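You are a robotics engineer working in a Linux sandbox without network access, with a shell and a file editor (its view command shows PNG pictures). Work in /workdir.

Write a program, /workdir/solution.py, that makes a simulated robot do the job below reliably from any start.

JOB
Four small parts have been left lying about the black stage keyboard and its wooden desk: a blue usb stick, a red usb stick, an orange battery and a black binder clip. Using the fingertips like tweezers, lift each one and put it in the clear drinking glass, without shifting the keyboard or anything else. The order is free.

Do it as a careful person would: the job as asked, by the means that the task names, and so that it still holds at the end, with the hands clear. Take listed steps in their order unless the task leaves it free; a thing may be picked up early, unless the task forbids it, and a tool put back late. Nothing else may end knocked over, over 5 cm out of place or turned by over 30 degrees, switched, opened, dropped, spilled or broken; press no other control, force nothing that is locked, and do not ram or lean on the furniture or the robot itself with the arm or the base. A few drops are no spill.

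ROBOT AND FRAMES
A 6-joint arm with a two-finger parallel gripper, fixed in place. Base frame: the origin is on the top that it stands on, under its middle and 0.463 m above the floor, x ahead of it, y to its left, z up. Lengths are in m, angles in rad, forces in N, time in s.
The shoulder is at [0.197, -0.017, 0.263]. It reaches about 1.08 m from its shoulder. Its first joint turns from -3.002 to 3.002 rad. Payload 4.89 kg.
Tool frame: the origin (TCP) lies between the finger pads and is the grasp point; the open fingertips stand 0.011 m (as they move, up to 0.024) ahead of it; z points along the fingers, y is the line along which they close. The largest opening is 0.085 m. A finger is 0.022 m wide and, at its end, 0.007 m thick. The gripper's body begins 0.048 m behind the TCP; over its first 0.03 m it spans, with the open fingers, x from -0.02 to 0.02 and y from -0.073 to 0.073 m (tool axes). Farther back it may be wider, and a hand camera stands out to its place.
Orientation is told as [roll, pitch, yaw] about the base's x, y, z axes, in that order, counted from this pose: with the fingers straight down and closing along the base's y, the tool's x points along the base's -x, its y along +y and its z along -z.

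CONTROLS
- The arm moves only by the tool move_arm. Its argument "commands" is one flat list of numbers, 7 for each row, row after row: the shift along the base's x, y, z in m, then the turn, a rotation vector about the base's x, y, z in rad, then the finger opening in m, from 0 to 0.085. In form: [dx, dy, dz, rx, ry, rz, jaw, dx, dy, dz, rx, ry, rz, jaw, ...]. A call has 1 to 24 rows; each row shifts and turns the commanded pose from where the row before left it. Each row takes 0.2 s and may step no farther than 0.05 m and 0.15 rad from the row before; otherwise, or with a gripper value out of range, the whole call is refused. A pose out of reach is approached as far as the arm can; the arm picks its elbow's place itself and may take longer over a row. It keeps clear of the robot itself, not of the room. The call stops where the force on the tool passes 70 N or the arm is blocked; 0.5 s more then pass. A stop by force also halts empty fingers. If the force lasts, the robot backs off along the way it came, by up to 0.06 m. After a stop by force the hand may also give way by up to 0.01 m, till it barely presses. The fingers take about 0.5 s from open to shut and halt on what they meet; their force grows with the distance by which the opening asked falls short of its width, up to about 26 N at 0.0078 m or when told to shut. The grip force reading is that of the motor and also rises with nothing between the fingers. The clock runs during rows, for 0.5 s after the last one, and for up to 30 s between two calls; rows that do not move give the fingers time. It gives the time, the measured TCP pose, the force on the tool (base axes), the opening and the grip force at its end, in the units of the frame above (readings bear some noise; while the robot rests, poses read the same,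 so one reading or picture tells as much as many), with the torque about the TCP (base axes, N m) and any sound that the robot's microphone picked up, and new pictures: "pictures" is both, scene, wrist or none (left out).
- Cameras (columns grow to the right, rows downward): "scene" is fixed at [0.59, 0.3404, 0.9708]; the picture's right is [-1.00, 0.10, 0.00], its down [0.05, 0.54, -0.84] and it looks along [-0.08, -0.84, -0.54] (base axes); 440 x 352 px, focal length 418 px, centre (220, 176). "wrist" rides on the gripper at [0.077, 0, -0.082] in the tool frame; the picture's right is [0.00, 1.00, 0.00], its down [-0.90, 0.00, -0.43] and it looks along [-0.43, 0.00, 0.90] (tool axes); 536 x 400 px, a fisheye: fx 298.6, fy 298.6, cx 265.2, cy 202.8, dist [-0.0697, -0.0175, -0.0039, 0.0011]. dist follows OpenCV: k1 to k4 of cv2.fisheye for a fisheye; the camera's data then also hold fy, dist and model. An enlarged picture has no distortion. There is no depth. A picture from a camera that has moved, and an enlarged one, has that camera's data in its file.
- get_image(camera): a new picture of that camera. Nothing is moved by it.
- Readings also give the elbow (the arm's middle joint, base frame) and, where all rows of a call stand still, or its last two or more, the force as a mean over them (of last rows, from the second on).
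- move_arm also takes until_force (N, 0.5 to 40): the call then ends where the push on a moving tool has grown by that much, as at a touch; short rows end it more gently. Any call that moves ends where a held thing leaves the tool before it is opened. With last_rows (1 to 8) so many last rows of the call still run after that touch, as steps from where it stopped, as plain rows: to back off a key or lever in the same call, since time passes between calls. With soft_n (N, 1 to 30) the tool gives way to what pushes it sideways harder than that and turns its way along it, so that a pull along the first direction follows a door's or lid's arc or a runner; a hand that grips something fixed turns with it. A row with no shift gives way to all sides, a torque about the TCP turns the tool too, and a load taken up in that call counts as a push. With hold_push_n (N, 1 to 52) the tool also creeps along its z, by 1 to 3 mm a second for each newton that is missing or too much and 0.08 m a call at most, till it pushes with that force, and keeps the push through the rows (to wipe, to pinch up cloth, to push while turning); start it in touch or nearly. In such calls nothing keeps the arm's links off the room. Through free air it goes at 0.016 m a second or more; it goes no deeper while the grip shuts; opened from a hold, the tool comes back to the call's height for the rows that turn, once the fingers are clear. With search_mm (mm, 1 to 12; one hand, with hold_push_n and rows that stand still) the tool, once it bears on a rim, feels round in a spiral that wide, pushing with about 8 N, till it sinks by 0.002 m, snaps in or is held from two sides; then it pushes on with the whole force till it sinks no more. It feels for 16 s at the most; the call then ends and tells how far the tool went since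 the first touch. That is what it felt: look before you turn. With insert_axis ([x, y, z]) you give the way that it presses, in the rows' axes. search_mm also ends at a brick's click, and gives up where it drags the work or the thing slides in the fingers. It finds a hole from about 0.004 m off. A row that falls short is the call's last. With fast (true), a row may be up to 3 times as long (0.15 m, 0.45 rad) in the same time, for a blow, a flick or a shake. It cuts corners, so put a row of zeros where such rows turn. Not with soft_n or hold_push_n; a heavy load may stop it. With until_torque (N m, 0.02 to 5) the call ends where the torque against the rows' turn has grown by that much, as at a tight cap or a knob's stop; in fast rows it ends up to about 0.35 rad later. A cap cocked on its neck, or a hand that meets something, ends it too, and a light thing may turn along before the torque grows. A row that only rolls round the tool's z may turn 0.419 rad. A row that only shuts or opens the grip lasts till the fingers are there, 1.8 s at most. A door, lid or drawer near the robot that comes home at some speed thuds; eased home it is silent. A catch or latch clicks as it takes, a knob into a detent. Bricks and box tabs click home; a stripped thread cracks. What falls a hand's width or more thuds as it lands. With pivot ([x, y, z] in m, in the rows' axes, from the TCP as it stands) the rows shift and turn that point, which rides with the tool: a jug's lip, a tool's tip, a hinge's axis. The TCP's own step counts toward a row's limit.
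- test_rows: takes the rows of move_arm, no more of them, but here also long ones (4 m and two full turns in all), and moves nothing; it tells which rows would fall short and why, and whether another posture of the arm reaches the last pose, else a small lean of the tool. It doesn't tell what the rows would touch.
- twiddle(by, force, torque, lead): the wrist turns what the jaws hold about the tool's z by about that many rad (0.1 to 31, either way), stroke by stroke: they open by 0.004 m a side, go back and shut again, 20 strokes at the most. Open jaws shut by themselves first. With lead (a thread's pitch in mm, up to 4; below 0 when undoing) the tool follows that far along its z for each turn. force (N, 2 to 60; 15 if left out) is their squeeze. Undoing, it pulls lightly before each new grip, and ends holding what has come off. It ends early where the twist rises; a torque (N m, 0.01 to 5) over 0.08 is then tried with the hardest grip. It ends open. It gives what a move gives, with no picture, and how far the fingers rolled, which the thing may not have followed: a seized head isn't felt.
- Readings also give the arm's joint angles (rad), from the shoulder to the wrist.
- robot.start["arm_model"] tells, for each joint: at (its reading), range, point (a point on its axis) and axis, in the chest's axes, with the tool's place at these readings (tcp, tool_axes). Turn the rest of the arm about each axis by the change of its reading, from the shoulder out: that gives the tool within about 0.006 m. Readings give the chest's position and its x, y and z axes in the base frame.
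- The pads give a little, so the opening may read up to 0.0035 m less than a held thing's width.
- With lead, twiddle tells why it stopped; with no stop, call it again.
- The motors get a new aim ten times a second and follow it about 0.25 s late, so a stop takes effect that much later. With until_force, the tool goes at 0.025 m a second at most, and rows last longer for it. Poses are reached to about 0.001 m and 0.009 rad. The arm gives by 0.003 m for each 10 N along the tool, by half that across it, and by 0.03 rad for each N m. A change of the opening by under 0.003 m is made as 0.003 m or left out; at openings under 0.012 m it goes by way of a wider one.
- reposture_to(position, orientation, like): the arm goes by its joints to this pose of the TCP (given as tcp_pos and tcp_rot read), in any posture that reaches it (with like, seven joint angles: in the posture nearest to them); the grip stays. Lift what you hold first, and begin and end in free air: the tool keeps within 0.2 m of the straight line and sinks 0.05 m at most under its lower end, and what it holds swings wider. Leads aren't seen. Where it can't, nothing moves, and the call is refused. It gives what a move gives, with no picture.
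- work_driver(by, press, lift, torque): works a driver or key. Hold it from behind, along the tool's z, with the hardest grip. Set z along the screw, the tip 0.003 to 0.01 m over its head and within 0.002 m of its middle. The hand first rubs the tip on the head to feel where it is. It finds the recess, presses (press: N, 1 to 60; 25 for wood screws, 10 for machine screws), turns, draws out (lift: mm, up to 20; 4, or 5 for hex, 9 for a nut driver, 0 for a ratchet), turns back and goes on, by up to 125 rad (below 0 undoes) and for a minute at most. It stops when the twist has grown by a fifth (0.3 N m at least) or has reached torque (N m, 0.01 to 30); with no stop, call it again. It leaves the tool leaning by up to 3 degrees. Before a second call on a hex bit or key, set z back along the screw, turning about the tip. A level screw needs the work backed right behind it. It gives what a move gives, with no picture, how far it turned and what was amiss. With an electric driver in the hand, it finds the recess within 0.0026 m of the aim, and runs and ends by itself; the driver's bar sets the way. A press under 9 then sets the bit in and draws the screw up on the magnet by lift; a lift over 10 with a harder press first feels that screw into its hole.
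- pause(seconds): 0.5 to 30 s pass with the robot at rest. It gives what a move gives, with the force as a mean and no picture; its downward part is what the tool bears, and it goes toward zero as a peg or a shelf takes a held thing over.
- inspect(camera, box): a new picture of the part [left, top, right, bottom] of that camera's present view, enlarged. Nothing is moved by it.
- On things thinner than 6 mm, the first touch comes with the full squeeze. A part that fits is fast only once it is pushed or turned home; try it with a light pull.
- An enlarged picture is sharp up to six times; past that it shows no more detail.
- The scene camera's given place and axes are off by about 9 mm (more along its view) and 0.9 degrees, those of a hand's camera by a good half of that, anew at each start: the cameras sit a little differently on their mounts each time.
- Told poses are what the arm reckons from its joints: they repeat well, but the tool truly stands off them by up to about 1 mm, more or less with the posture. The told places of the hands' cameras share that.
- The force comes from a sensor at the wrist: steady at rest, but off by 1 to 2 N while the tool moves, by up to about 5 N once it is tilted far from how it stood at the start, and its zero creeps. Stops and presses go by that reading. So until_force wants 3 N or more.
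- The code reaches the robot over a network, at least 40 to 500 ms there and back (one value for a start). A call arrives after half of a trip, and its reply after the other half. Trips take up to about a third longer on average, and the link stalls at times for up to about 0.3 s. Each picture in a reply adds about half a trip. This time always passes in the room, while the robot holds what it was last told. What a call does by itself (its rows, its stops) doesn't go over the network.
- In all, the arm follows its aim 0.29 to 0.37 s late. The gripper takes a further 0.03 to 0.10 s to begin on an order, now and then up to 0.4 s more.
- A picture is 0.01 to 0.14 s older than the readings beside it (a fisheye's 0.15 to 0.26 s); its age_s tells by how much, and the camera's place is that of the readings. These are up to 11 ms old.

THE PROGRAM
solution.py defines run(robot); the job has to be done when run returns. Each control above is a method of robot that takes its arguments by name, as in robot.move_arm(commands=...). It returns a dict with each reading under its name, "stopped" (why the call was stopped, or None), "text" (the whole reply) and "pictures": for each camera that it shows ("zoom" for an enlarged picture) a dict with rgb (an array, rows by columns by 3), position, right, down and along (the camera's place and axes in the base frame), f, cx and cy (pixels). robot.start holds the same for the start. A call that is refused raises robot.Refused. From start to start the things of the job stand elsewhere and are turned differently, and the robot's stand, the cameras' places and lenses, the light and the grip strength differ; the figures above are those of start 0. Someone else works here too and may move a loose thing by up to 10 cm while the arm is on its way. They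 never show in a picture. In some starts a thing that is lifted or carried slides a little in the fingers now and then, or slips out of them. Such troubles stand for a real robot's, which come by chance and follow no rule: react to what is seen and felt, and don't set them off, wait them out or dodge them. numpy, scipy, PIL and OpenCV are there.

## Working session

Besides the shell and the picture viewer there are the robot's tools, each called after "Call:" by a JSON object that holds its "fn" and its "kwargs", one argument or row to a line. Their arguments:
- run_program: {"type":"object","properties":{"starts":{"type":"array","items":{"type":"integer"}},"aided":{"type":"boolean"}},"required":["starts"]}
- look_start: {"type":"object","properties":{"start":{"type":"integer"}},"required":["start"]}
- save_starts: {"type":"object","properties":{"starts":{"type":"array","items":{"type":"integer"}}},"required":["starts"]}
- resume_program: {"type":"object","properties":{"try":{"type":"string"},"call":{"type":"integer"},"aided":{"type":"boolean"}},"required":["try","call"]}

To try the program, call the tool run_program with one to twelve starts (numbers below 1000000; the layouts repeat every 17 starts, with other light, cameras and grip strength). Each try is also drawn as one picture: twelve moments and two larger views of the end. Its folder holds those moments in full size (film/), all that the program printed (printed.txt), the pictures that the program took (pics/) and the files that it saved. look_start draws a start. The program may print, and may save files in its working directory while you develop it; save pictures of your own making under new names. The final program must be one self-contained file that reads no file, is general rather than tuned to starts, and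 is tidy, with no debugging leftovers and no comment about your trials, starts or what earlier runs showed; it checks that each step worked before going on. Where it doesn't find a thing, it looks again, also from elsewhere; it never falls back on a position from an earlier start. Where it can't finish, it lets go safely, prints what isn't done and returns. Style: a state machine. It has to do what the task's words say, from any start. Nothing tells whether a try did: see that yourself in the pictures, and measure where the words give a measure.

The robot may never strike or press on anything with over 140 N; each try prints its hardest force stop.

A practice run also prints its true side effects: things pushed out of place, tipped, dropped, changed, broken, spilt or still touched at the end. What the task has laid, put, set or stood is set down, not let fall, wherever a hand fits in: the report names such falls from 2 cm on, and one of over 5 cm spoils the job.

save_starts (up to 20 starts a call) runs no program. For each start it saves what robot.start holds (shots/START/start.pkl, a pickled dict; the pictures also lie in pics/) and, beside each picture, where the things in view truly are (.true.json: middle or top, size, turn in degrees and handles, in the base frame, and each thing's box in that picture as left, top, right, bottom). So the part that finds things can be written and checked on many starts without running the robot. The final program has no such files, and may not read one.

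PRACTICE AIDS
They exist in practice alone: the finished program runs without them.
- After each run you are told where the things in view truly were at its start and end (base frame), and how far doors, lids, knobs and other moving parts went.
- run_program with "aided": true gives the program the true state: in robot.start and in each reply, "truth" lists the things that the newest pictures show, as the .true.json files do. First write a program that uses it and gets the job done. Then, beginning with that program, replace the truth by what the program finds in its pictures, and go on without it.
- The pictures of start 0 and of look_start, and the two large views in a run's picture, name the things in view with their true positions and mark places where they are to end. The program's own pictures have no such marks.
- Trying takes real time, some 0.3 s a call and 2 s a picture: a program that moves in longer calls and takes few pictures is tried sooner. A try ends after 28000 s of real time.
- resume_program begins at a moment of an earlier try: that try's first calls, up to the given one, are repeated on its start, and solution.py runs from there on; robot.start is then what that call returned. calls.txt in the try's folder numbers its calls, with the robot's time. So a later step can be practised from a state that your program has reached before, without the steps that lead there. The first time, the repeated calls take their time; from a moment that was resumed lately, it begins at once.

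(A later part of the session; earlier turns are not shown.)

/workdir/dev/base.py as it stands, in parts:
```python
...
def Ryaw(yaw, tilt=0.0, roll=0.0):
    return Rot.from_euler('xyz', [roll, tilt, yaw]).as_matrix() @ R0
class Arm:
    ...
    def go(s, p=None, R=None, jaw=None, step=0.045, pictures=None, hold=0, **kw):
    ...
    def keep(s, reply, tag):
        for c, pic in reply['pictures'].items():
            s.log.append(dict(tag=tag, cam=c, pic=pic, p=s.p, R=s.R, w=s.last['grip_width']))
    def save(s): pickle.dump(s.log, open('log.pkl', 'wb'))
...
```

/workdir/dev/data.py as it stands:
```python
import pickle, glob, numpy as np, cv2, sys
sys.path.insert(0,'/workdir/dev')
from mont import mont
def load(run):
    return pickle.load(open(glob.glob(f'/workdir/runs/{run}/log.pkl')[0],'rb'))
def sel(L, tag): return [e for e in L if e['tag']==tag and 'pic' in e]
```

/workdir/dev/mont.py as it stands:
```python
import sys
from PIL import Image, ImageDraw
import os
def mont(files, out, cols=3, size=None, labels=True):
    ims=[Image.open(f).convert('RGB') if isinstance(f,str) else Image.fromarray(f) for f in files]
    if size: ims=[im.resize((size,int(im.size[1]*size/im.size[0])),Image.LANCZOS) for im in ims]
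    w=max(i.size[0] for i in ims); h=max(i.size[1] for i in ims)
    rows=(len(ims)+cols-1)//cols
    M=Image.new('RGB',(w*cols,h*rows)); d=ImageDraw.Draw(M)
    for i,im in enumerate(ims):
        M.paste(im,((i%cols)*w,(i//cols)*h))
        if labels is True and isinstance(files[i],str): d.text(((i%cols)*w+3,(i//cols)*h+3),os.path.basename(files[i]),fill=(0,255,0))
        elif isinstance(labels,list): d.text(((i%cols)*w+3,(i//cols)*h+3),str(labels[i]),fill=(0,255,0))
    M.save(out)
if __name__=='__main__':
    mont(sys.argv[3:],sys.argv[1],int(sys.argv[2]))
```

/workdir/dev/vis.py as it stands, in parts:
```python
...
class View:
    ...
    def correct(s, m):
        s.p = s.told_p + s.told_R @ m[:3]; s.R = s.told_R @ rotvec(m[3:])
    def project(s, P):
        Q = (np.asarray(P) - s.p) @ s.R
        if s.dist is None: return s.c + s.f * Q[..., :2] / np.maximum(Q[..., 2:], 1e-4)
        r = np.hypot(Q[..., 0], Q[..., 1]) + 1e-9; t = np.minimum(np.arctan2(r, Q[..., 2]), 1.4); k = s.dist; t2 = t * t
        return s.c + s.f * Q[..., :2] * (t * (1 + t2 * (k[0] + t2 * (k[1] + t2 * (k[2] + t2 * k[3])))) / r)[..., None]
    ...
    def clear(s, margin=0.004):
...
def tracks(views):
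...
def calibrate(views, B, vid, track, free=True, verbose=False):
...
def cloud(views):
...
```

Call:
{"fn": "run_program", "kwargs": {
  "starts": [0]
}}

```text
start 0: the program ran to its end; ended at 17 s after 11 calls; force stops 0; side effects: none; picture: runs/006_start0/film.png
truly, at the start (base frame, m): usb stick middle [0.673, -0.275, 0.419], turned 135.0 degrees; drinking glass middle [0.47, -0.462, 0.345], turned -117.0 degrees; usb stick middle [0.79, -0.194, 0.401], turned 131.0 degrees; rechargeable battery middle [0.438, -0.651, 0.309], turned 135.0 degrees; binder clip middle [0.367, -0.528, 0.31], turned -91.0 degrees
truly, at the end (base frame, m): usb stick middle [0.673, -0.275, 0.419], turned 135.0 degrees; drinking glass middle [0.47, -0.462, 0.345], turned -117.0 degrees; usb stick middle [0.79, -0.194, 0.401], turned 131.0 degrees; binder clip middle [0.367, -0.528, 0.31], turned -91.0 degrees; keyboard power switch middle [0.605, -0.293, 0.424], turned to 11.0 degrees (shut -11.0, open 11.0); highest c key middle [0.727, -0.194, 0.384], turned to -0.0 degrees (shut 0.0, open 2.0); very high a sharp key middle [0.731, -0.235, 0.396], turned to -0.0 degrees (shut 0.0, open 3.0); very high b key middle [0.748, -0.202, 0.384], turned to -0.0 degrees (shut 0.0, open 2.0); very high g sharp key middle [0.75, -0.253, 0.396], turned to -0.0 degrees (shut 0.0, open 3.0); very high a key middle [0.766, -0.22, 0.384], turned to -0.0 degrees (shut 0.0, open 2.0); controller record button middle [0.694, -0.379, 0.515], slid to -0.0 (shut 0.0, open 0.002); controller stop button middle [0.68, -0.393, 0.52], slid to -0.0 (shut 0.0, open 0.002); very high f sharp key middle [0.769, -0.272, 0.396], turned to -0.0 degrees (shut 0.0, open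 3.0); controller play button middle [0.665, -0.407, 0.526], slid to -0.0 (shut 0.0, open 0.002); very high g key middle [0.784, -0.238, 0.384], turned to -0.0 degrees (shut 0.0, open 2.0); very high f key middle [0.801, -0.255, 0.384], turned to -0.0 degrees (shut 0.0, open 2.0)
truly, parts that move: channel seven treble knob turns from 0 (shut) to 270 (open) degrees: 135 at the start, 135 to 135 on the way, 135 at the end; channel seven bass knob turns from 0 (shut) to 270 (open) degrees: 195 at the start, 195 to 195 on the way, 195 at the end; channel six treble knob turns from 0 (shut) to 270 (open) degrees: 165 at the start, 165 to 165 on the way, 165 at the end; channel seven pan knob turns from 0 (shut) to 270 (open) degrees: 135 at the start, 135 to 135 on the way, 135 at the end; channel six bass knob turns from 0 (shut) to 270 (open) degrees: 225 at the start, 225 to 225 on the way, 225 at the end; controller play button slides from 0 (shut) to 2 (open) mm: -0 at the start, -0 to -0 on the way, -0 at the end; channel five treble knob turns from 0 (shut) to 270 (open) degrees: 195 at the start, 195 to 195 on the way, 195 at the end; keyboard power switch turns from -11 (shut) to 11 (open) degrees: 11 at the start, 11 to 11 on the way, 11 at the end
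```

```bash
cd /workdir/dev; cat > t3.py <<'EOF'
from data import *; from vis import *
L=load('006_start0'); ims=[]
for i,e in enumerate(L):
    v=View(e['pic'],e['p'],e['R'],e['w']); ax=0 if i==0 else 1
    a,z=np.meshgrid(np.arange(-0.15,0.15,0.0006),np.arange(-0.33,0.05,0.0006)); P=np.zeros(a.shape+(3,)); P[...,ax]=a; P[...,2]=z
    im=cv2.remap(v.rgb,v.project(e['p']+P@e['R'].T).astype(np.float32),None,cv2.INTER_CUBIC); im=(255*(im/255.)**0.55).astype(np.uint8)
    for t in np.arange(-0.15,0.15,0.05):
        c=int((t+0.15)/0.0006); im[::4,c]=(0,255,0); cv2.putText(im,'%.2f'%t,(c,10),0,.4,(0,255,0))
    for t in np.arange(-0.3,0.05,0.05):
        r=int((t+0.33)/0.0006); im[r,::4]=(0,255,0); cv2.putText(im,'%.2f'%t,(0,r),0,.4,(0,255,0))
    ims.append(im)
mont(ims,'../pics/a.png',3)
EOF
python3 t3.py
```

```text
(no output)
```

View /workdir/pics/a.png

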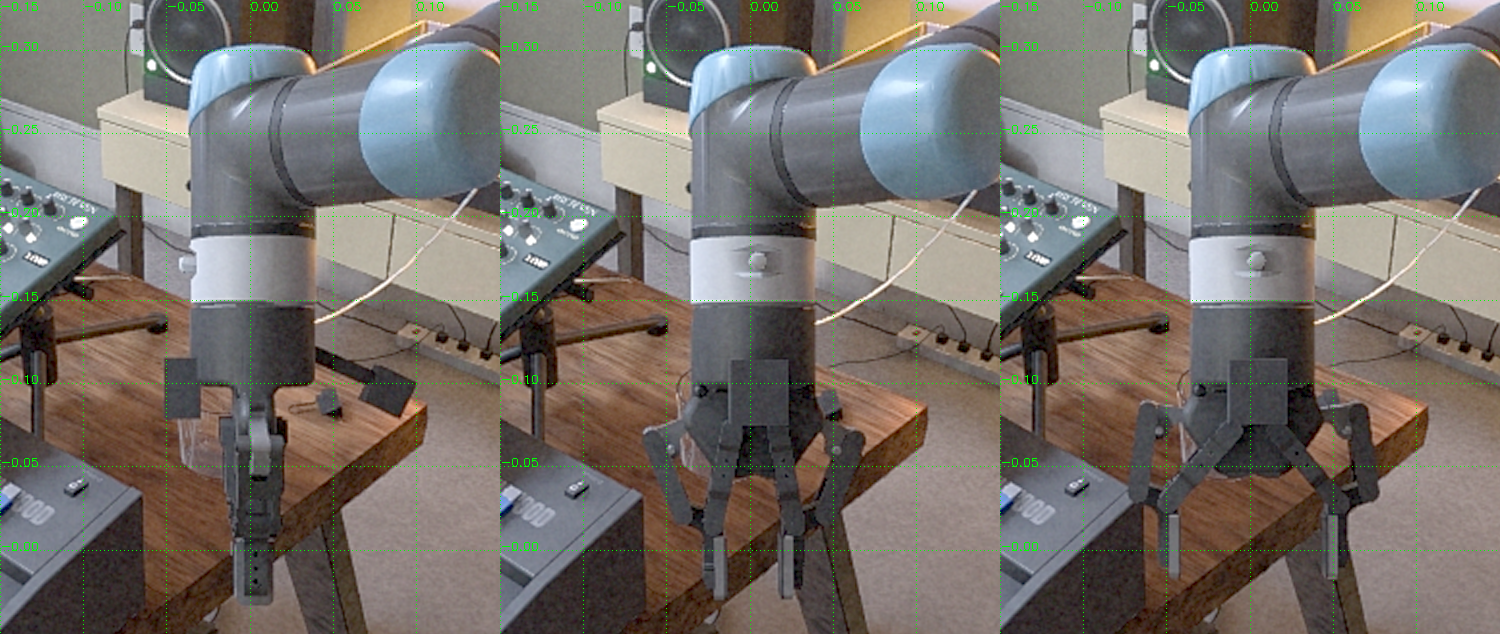

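```bash
cd /workdir
cd dev; cat > prep.py <<'EOF'
from data import *; from vis import *; import os
for d in sorted(glob.glob('/workdir/runs/00[45]_*')):
    n=os.path.basename(d); L=load(n); View.mount=np.zeros(6)
    V=[View(e['pic'],e['p'],e['R'],e['w']) for e in sel(L,'survey')+sel(L,'top')+sel(L,'calib')]
    T=tracks(V); m,X=calibrate(V,*T); [v.correct(m) for v in V]; pts,col=cloud(V)
    pickle.dump(dict(m=m,X=X,T=T,pts=pts.astype(np.float32),col=col),open(f'/tmp/prep_{n}.pkl','wb'))
EOF
time python3 prep.py; cat > t4.py <<'EOF'
from data import *; from vis import *; import os
from scipy import ndimage as ni
ims=[]
for d in sorted(glob.glob('/workdir/runs/005_*')):
    n=os.path.basename(d); L=load(n); D=pickle.load(open(f'/tmp/prep_{n}.pkl','rb')); View.mount=D['m']; pts=D['pts']
    V=[View(e['pic'],e['p'],e['R'],e['w']) for e in sel(L,'survey')+sel(L,'top')+sel(L,'calib')]
    z=pts[:,2]; desk=np.median(z[np.abs(z-0.302)<0.005])
    o=np.array([0.2,-0.85]); c=0.004; N=(175,185)
    k=(z>desk-0.015)&(z<desk+0.16); ij=np.floor((pts[k,:2]-o)/c).astype(int); ok=((ij>=0)&(ij<N)).all(1); idx=ij[ok,0]*N[1]+ij[ok,1]; zz=z[k][ok]
    order=np.lexsort((zz,idx)); u,st,cnt=np.unique(idx[order],return_index=True,return_counts=True); H=np.full(N,np.nan); H.flat[u]=zz[order][st+cnt//2]
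    dist,near=ni.distance_transform_edt(np.isnan(H),return_indices=True); Hf=ni.median_filter(H[tuple(near)],3)
    Hh=cv2.resize(Hf,None,fx=2,fy=2); ii,jj=np.mgrid[:Hh.shape[0],:Hh.shape[1]]; P=np.stack([o[0]+(ii+.5)*c/2,o[1]+(jj+.5)*c/2,Hh+0.003],-1)
    st=[]
    for v in V:
        m=v.clear(); hi=np.rint(v.project(pts[z>desk+0.16])).astype(int); hi=hi[((hi>=0)&(hi<(536,400))).all(1)]; occ=np.zeros_like(m); occ[hi[:,1],hi[:,0]]=1; m[cv2.dilate(occ,np.ones((7,7)))>0]=0
        uv=v.project(P).astype(np.float32); im=cv2.remap(v.rgb,uv,None,cv2.INTER_LINEAR).astype(np.float32); D_=P-v.p
        im[(cv2.remap(m,uv,None,cv2.INTER_NEAREST)==0)|(np.hypot(D_[...,0],D_[...,1])>-D_[...,2]*0.9)]=np.nan; st.append(im)
    M=np.nan_to_num(np.nanmedian(st,0)); M[cv2.resize(dist,None,fx=2,fy=2)>2.5]*=0.3
    ims.append(M.astype(np.uint8))
mont(ims,'../pics/a.png',4)
EOF
python3 t4.py 2>&1 | grep -v -i warn
```

```text
  M=np.nan_to_num(np.nanmedian(st,0)); M[cv2.resize(dist,None,fx=2,fy=2)>2.5]*=0.3
real	3m34.622s
user	4m7.861s
sys	0m3.509s
```

View /workdir/pics/a.png

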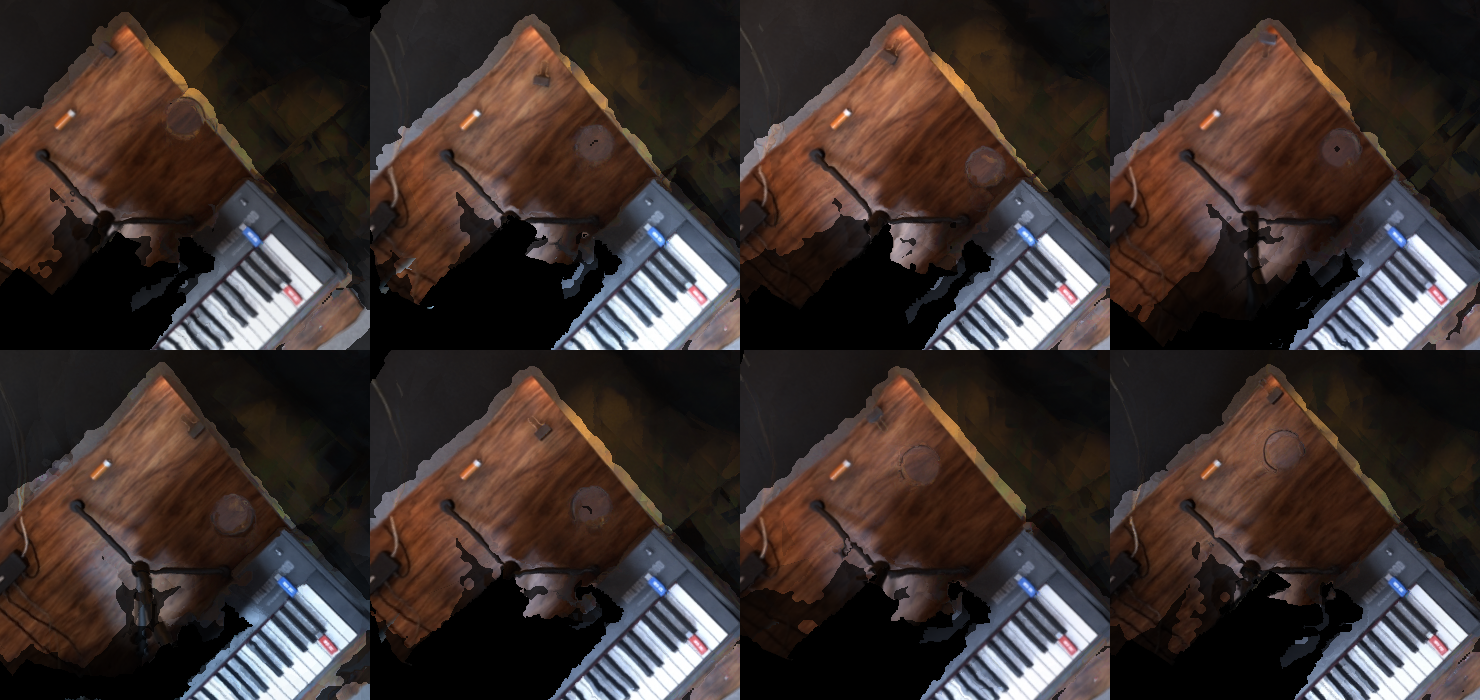

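```bash
cd /workdir; cat dev/base.py > solution.py; cat >> solution.py <<'EOF'
def run(robot):
    a = Arm(robot); camT = np.array([0.077, 0, -0.082]); w = robot.start['pictures']['wrist']
    def zoom(P, half, tag):
        R = a.R
        pic = dict(w, position=a.p + R @ camT, right=R @ [0, 1, 0], down=R @ [-.902, 0, -.431], along=R @ [-.431, 0, .902])
        uv = project(pic, P)[0]; h = half / np.linalg.norm(P - pic['position']) * 298.6
        box = [max(0, uv[0] - h), max(0, uv[1] - h), min(535, uv[0] + h), min(399, uv[1] + h)]
        a.keep(robot.inspect(camera='wrist', box=[int(b) for b in box]), tag)
    T = {t['name']: np.array(t['centre']) for t in robot.start['truth']}
    d = np.array([np.cos(np.radians(-46)), np.sin(np.radians(-46)), 0]); R = Ryaw(np.radians(-46), -0.95)
    a.go([0.36, -0.36, 0.55])
    for n, dist, up, half in (('binder clip', 0.17, 0.045, 0.04), ('drinking glass', 0.22, 0.02, 0.07)):
        cam = T[n] - d * dist + [0, 0, up]; p = cam - R @ camT
        a.go(p - 0.05 * d + [0, 0, 0.1], R); a.go(p, R, hold=3); zoom(T[n], half, n); a.go(p - 0.05 * d + [0, 0, 0.1], R)
    a.save()
EOF
```

```text
(no output)
```

Call:
{"fn": "run_program", "kwargs": {
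  "starts": [6],
  "aided": true
}}

```text
start 6: the program ran to its end; ended at 14 s after 9 calls; force stops 0; side effects: none; picture: runs/007_start6/film.png
truly, at the start (base frame, m): usb stick middle [0.673, -0.275, 0.419], turned 135.0 degrees; drinking glass middle [0.514, -0.405, 0.345], turned -27.0 degrees; usb stick middle [0.79, -0.194, 0.401], turned 131.0 degrees; rechargeable battery middle [0.438, -0.651, 0.309], turned 135.0 degrees; binder clip middle [0.353, -0.514, 0.31], turned 134.0 degrees; highest c key middle [0.727, -0.194, 0.384], turned to -0.0 degrees (shut 0.0, open 2.0); white master button middle [0.592, -0.473, 0.552], slid to -0.0 (shut 0.0, open 0.002); very high a sharp key middle [0.731, -0.235, 0.396], turned to -0.0 degrees (shut 0.0, open 3.0); very high b key middle [0.748, -0.202, 0.384], turned to -0.0 degrees (shut 0.0, open 2.0); channel seven pan knob middle [0.658, -0.458, 0.544], turned to 135.0 degrees (shut 0.0, open 270.0); very high g sharp key middle [0.75, -0.253, 0.396], turned to -0.0 degrees (shut 0.0, open 3.0); channel seven bass knob middle [0.638, -0.477, 0.552], turned to 195.0 degrees (shut 0.0, open 270.0); channel seven treble knob middle [0.617, -0.496, 0.559], turned to 135.0 degrees (shut 0.0, open 270.0); very high a key middle [0.766, -0.22, 0.384], turned to -0.0 degrees (shut 0.0, open 2.0); very high f sharp key middle [0.769, -0.272, 0.396], turned to -0.0 degrees (shut 0.0, open 3.0); channel six pan knob middle [0.677, -0.478, 0.544], turned to 135.0 degrees (shut 0.0, open 270.0)
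truly, at the end (base frame, m): usb stick middle [0.673, -0.275, 0.419], turned 135.0 degrees; drinking glass middle [0.514, -0.405, 0.345], turned -27.0 degrees; usb stick middle [0.79, -0.194, 0.401], turned 131.0 degrees; rechargeable battery middle [0.438, -0.651, 0.309], turned 135.0 degrees; binder clip middle [0.353, -0.514, 0.31], turned 134.0 degrees; keyboard power switch middle [0.605, -0.293, 0.424], turned to 11.0 degrees (shut -11.0, open 11.0); channel seven treble knob middle [0.617, -0.496, 0.559], turned to 135.0 degrees (shut 0.0, open 270.0); channel seven bass knob middle [0.638, -0.477, 0.552], turned to 195.0 degrees (shut 0.0, open 270.0); channel seven pan knob middle [0.658, -0.458, 0.544], turned to 135.0 degrees (shut 0.0, open 270.0); channel six treble knob middle [0.636, -0.516, 0.559], turned to 165.0 degrees (shut 0.0, open 270.0); channel six bass knob middle [0.656, -0.497, 0.552], turned to 225.0 degrees (shut 0.0, open 270.0); channel six pan knob middle [0.677, -0.478, 0.544], turned to 135.0 degrees (shut 0.0, open 270.0); very high a sharp key middle [0.731, -0.235, 0.396], turned to -0.0 degrees (shut 0.0, open 3.0); highest c key middle [0.727, -0.194, 0.384], turned to -0.0 degrees (shut 0.0, open 2.0); very high g sharp key middle [0.75, -0.253, 0.396], turned to -0.0 degrees (shut 0.0, open 3.0); channel five treble knob middle [0.654, -0.536, 0.559], turned to 195.0 degrees (shut 0.0, open 270.0)
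truly, parts that move: highest c key turns from 0 (shut) to 2 (open) degrees: -0 at the start, -0 to -0 on the way, -0 at the end; white master button slides from 0 (shut) to 2 (open) mm: -0 at the start, -0 to -0 on the way, -0 at the end; very high a sharp key turns from 0 (shut) to 3 (open) degrees: -0 at the start, -0 to -0 on the way, -0 at the end; very high b key turns from 0 (shut) to 2 (open) degrees: -0 at the start, -0 to -0 on the way, -0 at the end; channel seven pan knob turns from 0 (shut) to 270 (open) degrees: 135 at the start, 135 to 135 on the way, 135 at the end; very high g sharp key turns from 0 (shut) to 3 (open) degrees: -0 at the start, -0 to -0 on the way, -0 at the end; channel seven bass knob turns from 0 (shut) to 270 (open) degrees: 195 at the start, 195 to 195 on the way, 195 at the end; channel seven treble knob turns from 0 (shut) to 270 (open) degrees: 135 at the start, 135 to 135 on the way, 135 at the end
```

```bash
cd /workdir; ls dev; ls runs; ls runs/007_start6 runs/007_start6/pics; cat runs/007_start6/printed.txt | head -30
```

```text
base.py
data.py
gather1.py
gather2.py
kin.py
mont.py
prep.py
t1.py
t2.py
t3.py
t4.py
vis.py
002_start0
003_start0
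004_start1
004_start2
004_start3
004_start4
004_start5
004_start7
005_start10
005_start13
005_start14
005_start15
005_start19
005_start6
005_start8
005_start9
006_start0
007_start6
runs/007_start6:
calls.txt
film
film.png
log.pkl
pics
printed.txt
solution.py

runs/007_start6/pics:
000_scene.json
000_scene.png
000_wrist.json
000_wrist.png
005_zoom.json
005_zoom.png
010_zoom.json
010_zoom.png
```

```bash
cd /workdir; cat dev/vis.py; cat dev/base.py; cat dev/data.py
```

```text
import numpy as np, cv2
from scipy.optimize import least_squares
from scipy.sparse import coo_matrix
from scipy.sparse.csgraph import connected_components

def rotvec(v): return cv2.Rodrigues(np.asarray(v, float))[0]
def tip_reach(w):
    y = 0.0376 - (0.085 - w) / 2
    return 0.0104 + np.sqrt(0.05715**2 - y * y) - 0.04304

class View:
    mount = np.zeros(6)
    def __init__(s, pic, p, R, w):
        s.rgb = pic['rgb']; s.told_p = np.array(pic['position'], float)
        U, _, Vt = np.linalg.svd(np.array([pic['right'], pic['down'], pic['along']], float).T); s.told_R = U @ Vt
        s.f = np.array([pic['f'], pic.get('fy', pic['f'])], float); s.c = np.array([pic['cx'], pic['cy']], float) - OFF
        s.dist = pic.get('dist'); s.tool = (p, R); s.w = w
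        s.correct(View.mount)
    def correct(s, m):
        s.p = s.told_p + s.told_R @ m[:3]; s.R = s.told_R @ rotvec(m[3:])
    def project(s, P):
        Q = (np.asarray(P) - s.p) @ s.R
        if s.dist is None: return s.c + s.f * Q[..., :2] / np.maximum(Q[..., 2:], 1e-4)
        r = np.hypot(Q[..., 0], Q[..., 1]) + 1e-9; t = np.minimum(np.arctan2(r, Q[..., 2]), 1.4); k = s.dist; t2 = t * t
        return s.c + s.f * Q[..., :2] * (t * (1 + t2 * (k[0] + t2 * (k[1] + t2 * (k[2] + t2 * k[3])))) / r)[..., None]
    def bearings(s, uv):
        x = (np.asarray(uv, float) - s.c) / s.f
        r = np.linalg.norm(x, axis=-1) + 1e-9
        if s.dist is None: t = np.arctan(r)
        else:
            t = r.copy(); k = s.dist
            for _ in range(15):
                t2 = t * t; t = np.minimum(r / (1 + t2 * (k[0] + t2 * (k[1] + t2 * (k[2] + t2 * k[3])))), 1.4)
        return np.concatenate([x * (np.sin(t) / r)[..., None], np.cos(t)[..., None]], -1)
    def rays(s, uv): return s.bearings(uv) @ s.R.T
    def clear(s, margin=0.004):
        h, w = s.rgb.shape[:2]; m = np.full((h, w), 255, np.uint8); t = tip_reach(s.w); y = s.w / 2
        boxes = [(0.011, y, y + 0.008, t - 0.04, t), (0.012, y, y + 0.016, t - 0.055, t - 0.018), (0.016, y - 0.003, y + 0.032, t - 0.065, t - 0.042), (0.02, 0.0, 0.073, -0.085, t - 0.075), (0.016, y, 0.073, t - 0.08, t - 0.055)]
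        for x, y0, y1, z0, z1 in boxes:
            for sg in (-1, 1):
                P = np.stack(np.meshgrid(np.linspace(-x - margin, x + margin, 3), sg * np.linspace(y0 - margin, y1 + margin, 4), np.linspace(z0, z1 + margin, 3)), -1).reshape(-1, 3)
                uv = np.clip(s.project(s.tool[0] + P @ s.tool[1].T), -5000, 5000)
                cv2.fillConvexPoly(m, cv2.convexHull(uv.astype(np.int32)), 0)
        if s.dist is not None:
            yy, xx = np.mgrid[:h, :w]; m[np.hypot(xx - s.c[0], yy - s.c[1]) > 0.92 * s.f[0]] = 0
        return m
OFF = 0.0
def meet(O, D, track, n):
    A = np.eye(3) - D[:, :, None] * D[:, None, :]
    M = np.zeros((n, 3, 3)); b = np.zeros((n, 3))
    np.add.at(M, track, A); np.add.at(b, track, np.einsum('nij,nj->ni', A, O))
    return np.linalg.solve(M + 1e-9 * np.eye(3), b[..., None])[..., 0]

def tracks(views):
    sift = cv2.SIFT_create(2500, contrastThreshold=0.012, edgeThreshold=12, enable_precise_upscale=True); F = []
    for v in views:
        g = cv2.cvtColor(v.rgb, cv2.COLOR_RGB2GRAY); g = (255 * (g / 255.) ** 0.7).astype(np.uint8)
        kp, d = sift.detectAndCompute(g, v.clear(0.01)); k = [i for i, q in enumerate(kp) if q.size < 14]
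        uv = np.array([kp[i].pt for i in k]); d = d[k]; d = np.sqrt(d / d.sum(1, keepdims=True))
        F.append((v.bearings(uv), d))
    first = np.cumsum([0] + [len(f[0]) for f in F]); links = []
    for i in range(len(views)):
        for j in range(i):
            a, b = F[i][0] @ views[i].R.T, F[j][0] @ views[j].R.T; base = views[i].p - views[j].p
            n = np.cross(a, base); n /= np.linalg.norm(n, axis=1, keepdims=True)
            dist = 2 - 2 * F[i][1] @ F[j][1].T
            dist[(np.abs(n @ b.T) > 0.06) | (a @ b.T < 0.7)] = 2
            best = dist.argmin(1); two = np.partition(dist, 1, axis=1)[:, :2]
            ok = (two[:, 0] < 0.55 * two[:, 1]) & (two[:, 0] < 0.25) & (dist.argmin(0)[best] == np.arange(len(a)))
            links += list(zip(first[i] + np.nonzero(ok)[0], first[j] + best[ok]))
    links = np.array(links); N = first[-1]
    _, lab = connected_components(coo_matrix((np.ones(len(links)), links.T), (N, N)), directed=False)
    vid = np.repeat(np.arange(len(views)), np.diff(first)); cnt = np.bincount(lab)
    distinct = np.bincount(np.unique(lab * 100 + vid) // 100)
    keep = (cnt[lab] >= 3) & (cnt == distinct)[lab]
    return np.vstack([f[0] for f in F])[keep], vid[keep], np.unique(lab[keep], return_inverse=True)[1]

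def calibrate(views, B, vid, track, free=True, verbose=False):
    P0 = np.array([v.told_p for v in views]); R0 = np.array([v.told_R for v in views]); nv = len(views)
    def solve(x):
        e = x[6:].reshape(-1, 6) if len(x) > 6 else np.zeros((nv, 6))
        P = P0 + R0 @ x[:3] + e[:, :3]; R = np.array([rotvec(q[3:]) for q in e]) @ R0 @ rotvec(x[3:6])
        D = np.einsum('nij,nj->ni', R[vid], B); X = meet(P[vid], D, track, track.max() + 1)
        E = X[track] - P[vid]; E /= np.linalg.norm(E, axis=1, keepdims=True)
        return (E - D) * 300, X
    x = np.zeros(6); prior = np.r_[[0.005] * 3, [0.01] * 3]
    for scale, limit in ((3, 4), (1, 1.5), (0.5, 1.0)):
        x = least_squares(lambda x: np.r_[solve(x)[0].ravel(), 0.3 * x / prior], x, loss='cauchy', f_scale=scale, x_scale=prior).x
        err = np.linalg.norm(solve(x)[0], axis=1); worst = np.zeros(track.max() + 1); np.maximum.at(worst, track, err)
        k = worst[track] < max(limit, np.median(worst)); B, vid, track = B[k], vid[k], np.unique(track[k], return_inverse=True)[1]
    if verbose: print('  rigid', (x * 1000).round(1), 'tracks', track.max() + 1, 'rms', np.sqrt((solve(x)[0]**2).sum(1).mean()).round(3))
    if free:
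        prior = np.r_[prior, ([0.0003] * 3 + [0.0005] * 3) * nv]; x = np.r_[x, np.zeros(6 * nv)]
        x = least_squares(lambda x: np.r_[solve(x)[0].ravel(), 0.4 * x / prior], x, loss='soft_l1', f_scale=0.5, x_scale=prior, max_nfev=8).x
        if verbose: print('  free ', (x[:6] * 1000).round(1), 'rms', np.sqrt((solve(x)[0]**2).sum(1).mean()).round(3), 'dev', (x[6:].reshape(-1, 6).std(0) * 1000).round(2))
    return x[:6], solve(x)[1]

def sweep(ref, others, zs, step=2):
    h, w = ref.rgb.shape[:2]
    yy, xx = np.mgrid[0:h:step, 0:w:step]; D = ref.rays(np.stack([xx, yy], -1))
    slope = (D / np.minimum(D[..., 2:], -0.2)).astype(np.float32)
    def grey(v): return cv2.GaussianBlur(np.sqrt(v.rgb.astype(np.float32).mean(2)), (0, 0), 1.0)
    box = lambda a: cv2.blur(a, (7, 7))
    A = grey(ref)[::step, ::step].copy(); mA = box(A); sA = box(A * A) - mA * mA
    G = [grey(v) for v in others]; M = [v.clear(0.006) for v in others]
    S = []
    for z in zs:
        P = (ref.p + slope * (z - ref.p[2]))[::2, ::2]; sc = []
        for v, g, m in zip(others, G, M):
            uv = cv2.warpAffine(v.project(P).astype(np.float32), np.array([[2., 0, 0], [0, 2., 0]]), A.shape[::-1], borderMode=cv2.BORDER_REPLICATE)
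            B = cv2.remap(g, uv, None, cv2.INTER_LINEAR); ok = cv2.remap(m, uv, None, cv2.INTER_NEAREST)
            mB = box(B); n = (box(A * B) - mA * mB) / np.sqrt((sA + 0.003) * (box(B * B) - mB * mB + 0.003))
            sc.append(np.where(ok > 0, n, 0))
        a = np.zeros_like(A); b = a.copy()
        for n in sc: b = np.maximum(b, np.minimum(a, n)); a = np.maximum(a, n)
        S.append((a + b) / 2)
    S = np.array(S); k = np.clip(S.argmax(0), 1, len(zs) - 2); at = lambda k: np.take_along_axis(S, k[None], 0)[0]
    best = at(k); sub = np.clip((at(k + 1) - at(k - 1)) / (2 * np.maximum(2 * best - at(k + 1) - at(k - 1), 1e-4)), -.5, .5)
    z = np.interp(k + sub, np.arange(len(zs)), zs)
    ok = (best > 0.7) & (ref.clear(0.006)[::step, ::step] > 0) & (D[..., 2] < -0.4)
    return ref.p + slope * (z - ref.p[2])[..., None], ok

def cloud(views):
    maps = []
    for v in views:
        near = sorted((o for o in views if o is not v), key=lambda o: np.linalg.norm(o.p - v.p) + 0.1 * np.linalg.norm(o.R[:, 2] - v.R[:, 2]))[:4]
        zs = v.p[2] - 1 / np.linspace(1 / (v.p[2] + 0.5), 1 / 0.17, 110)
        maps.append(sweep(v, near, zs))
    out = []; col = []
    for v, (P, ok) in zip(views, maps):
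        Q = P[ok]; votes = np.zeros(len(Q)); against = np.zeros(len(Q))
        for o, (Po, oko) in zip(views, maps):
            if o is v: continue
            uv = np.rint(o.project(Q) / 2).astype(int); ins = (uv >= 0).all(1) & (uv < oko.shape[::-1]).all(1); uv[~ins] = 0
            seen = ins & oko[uv[:, 1], uv[:, 0]]; dz = Q[:, 2] - Po[uv[:, 1], uv[:, 0], 2]
            votes += seen & (np.abs(dz) < 0.004 + 0.02 * (v.p[2] - Q[:, 2])**2); against += seen & (dz > 0.03)
        k = (votes >= 2) & (votes > against)
        out.append(Q[k]); col.append(v.rgb[::2, ::2][ok][k])
    return np.vstack(out), np.vstack(col)
import numpy as np, cv2, pickle
from scipy.spatial.transform import Rotation as Rot
R0 = np.diag([-1., 1., -1.])
def Rof(rpy): return Rot.from_euler('xyz', rpy).as_matrix() @ R0
def Ryaw(yaw, tilt=0.0, roll=0.0):
    return Rot.from_euler('xyz', [roll, tilt, yaw]).as_matrix() @ R0
class Arm:
    def __init__(s, robot):
        s.r = robot; s.last = robot.start; s.jaw = 0.085; s.log = []
    @property
    def p(s): return np.array(s.last['tcp_pos'])
    @property
    def R(s): return Rof(s.last['tcp_rot'])
    def go(s, p=None, R=None, jaw=None, step=0.045, pictures=None, hold=0, **kw):
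        p = s.p if p is None else np.array(p, float)
        R = s.R if R is None else R
        if jaw is not None: s.jaw = jaw
        d = p - s.p; w = Rot.from_matrix(R @ s.R.T).as_rotvec()
        n = max(1, int(np.ceil(max(np.linalg.norm(d) / step, np.linalg.norm(w) / 0.14))))
        rows = [list(d / n) + list(w / n) + [s.jaw]] * n + [[0] * 6 + [s.jaw]] * hold
        while rows:
            part, rows = rows[:24], rows[24:]
            k = dict(kw)
            if pictures and not rows: k['pictures'] = pictures
            s.last = s.r.move_arm(commands=[float(x) for r in part for x in r], **k)
            if s.last['stopped']:
                print('stopped', s.last['stopped']); break
        return s.last
    def keep(s, reply, tag):
        for c, pic in reply['pictures'].items():
            s.log.append(dict(tag=tag, cam=c, pic=pic, p=s.p, R=s.R, w=s.last['grip_width']))
    def save(s): pickle.dump(s.log, open('log.pkl', 'wb'))
def project(pic, P):
    P = np.atleast_2d(P) - np.array(pic['position'])
    x, y, z = P @ np.array(pic['right']), P @ np.array(pic['down']), P @ np.array(pic['along'])
    if 'dist' in pic:
        r = np.hypot(x, y); t = np.arctan2(r, z); k = pic['dist']
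        td = t * (1 + k[0] * t**2 + k[1] * t**4 + k[2] * t**6 + k[3] * t**8)
        return np.stack([pic['cx'] + pic['f'] * td * x / r, pic['cy'] + pic['fy'] * td * y / r], -1)
    return np.stack([pic['cx'] + pic['f'] * x / z, pic['cy'] + pic['f'] * y / z], -1)
import pickle, glob, numpy as np, cv2, sys
sys.path.insert(0,'/workdir/dev')
from mont import mont
def load(run):
    return pickle.load(open(glob.glob(f'/workdir/runs/{run}/log.pkl')[0],'rb'))
def sel(L, tag): return [e for e in L if e['tag']==tag and 'pic' in e]
```

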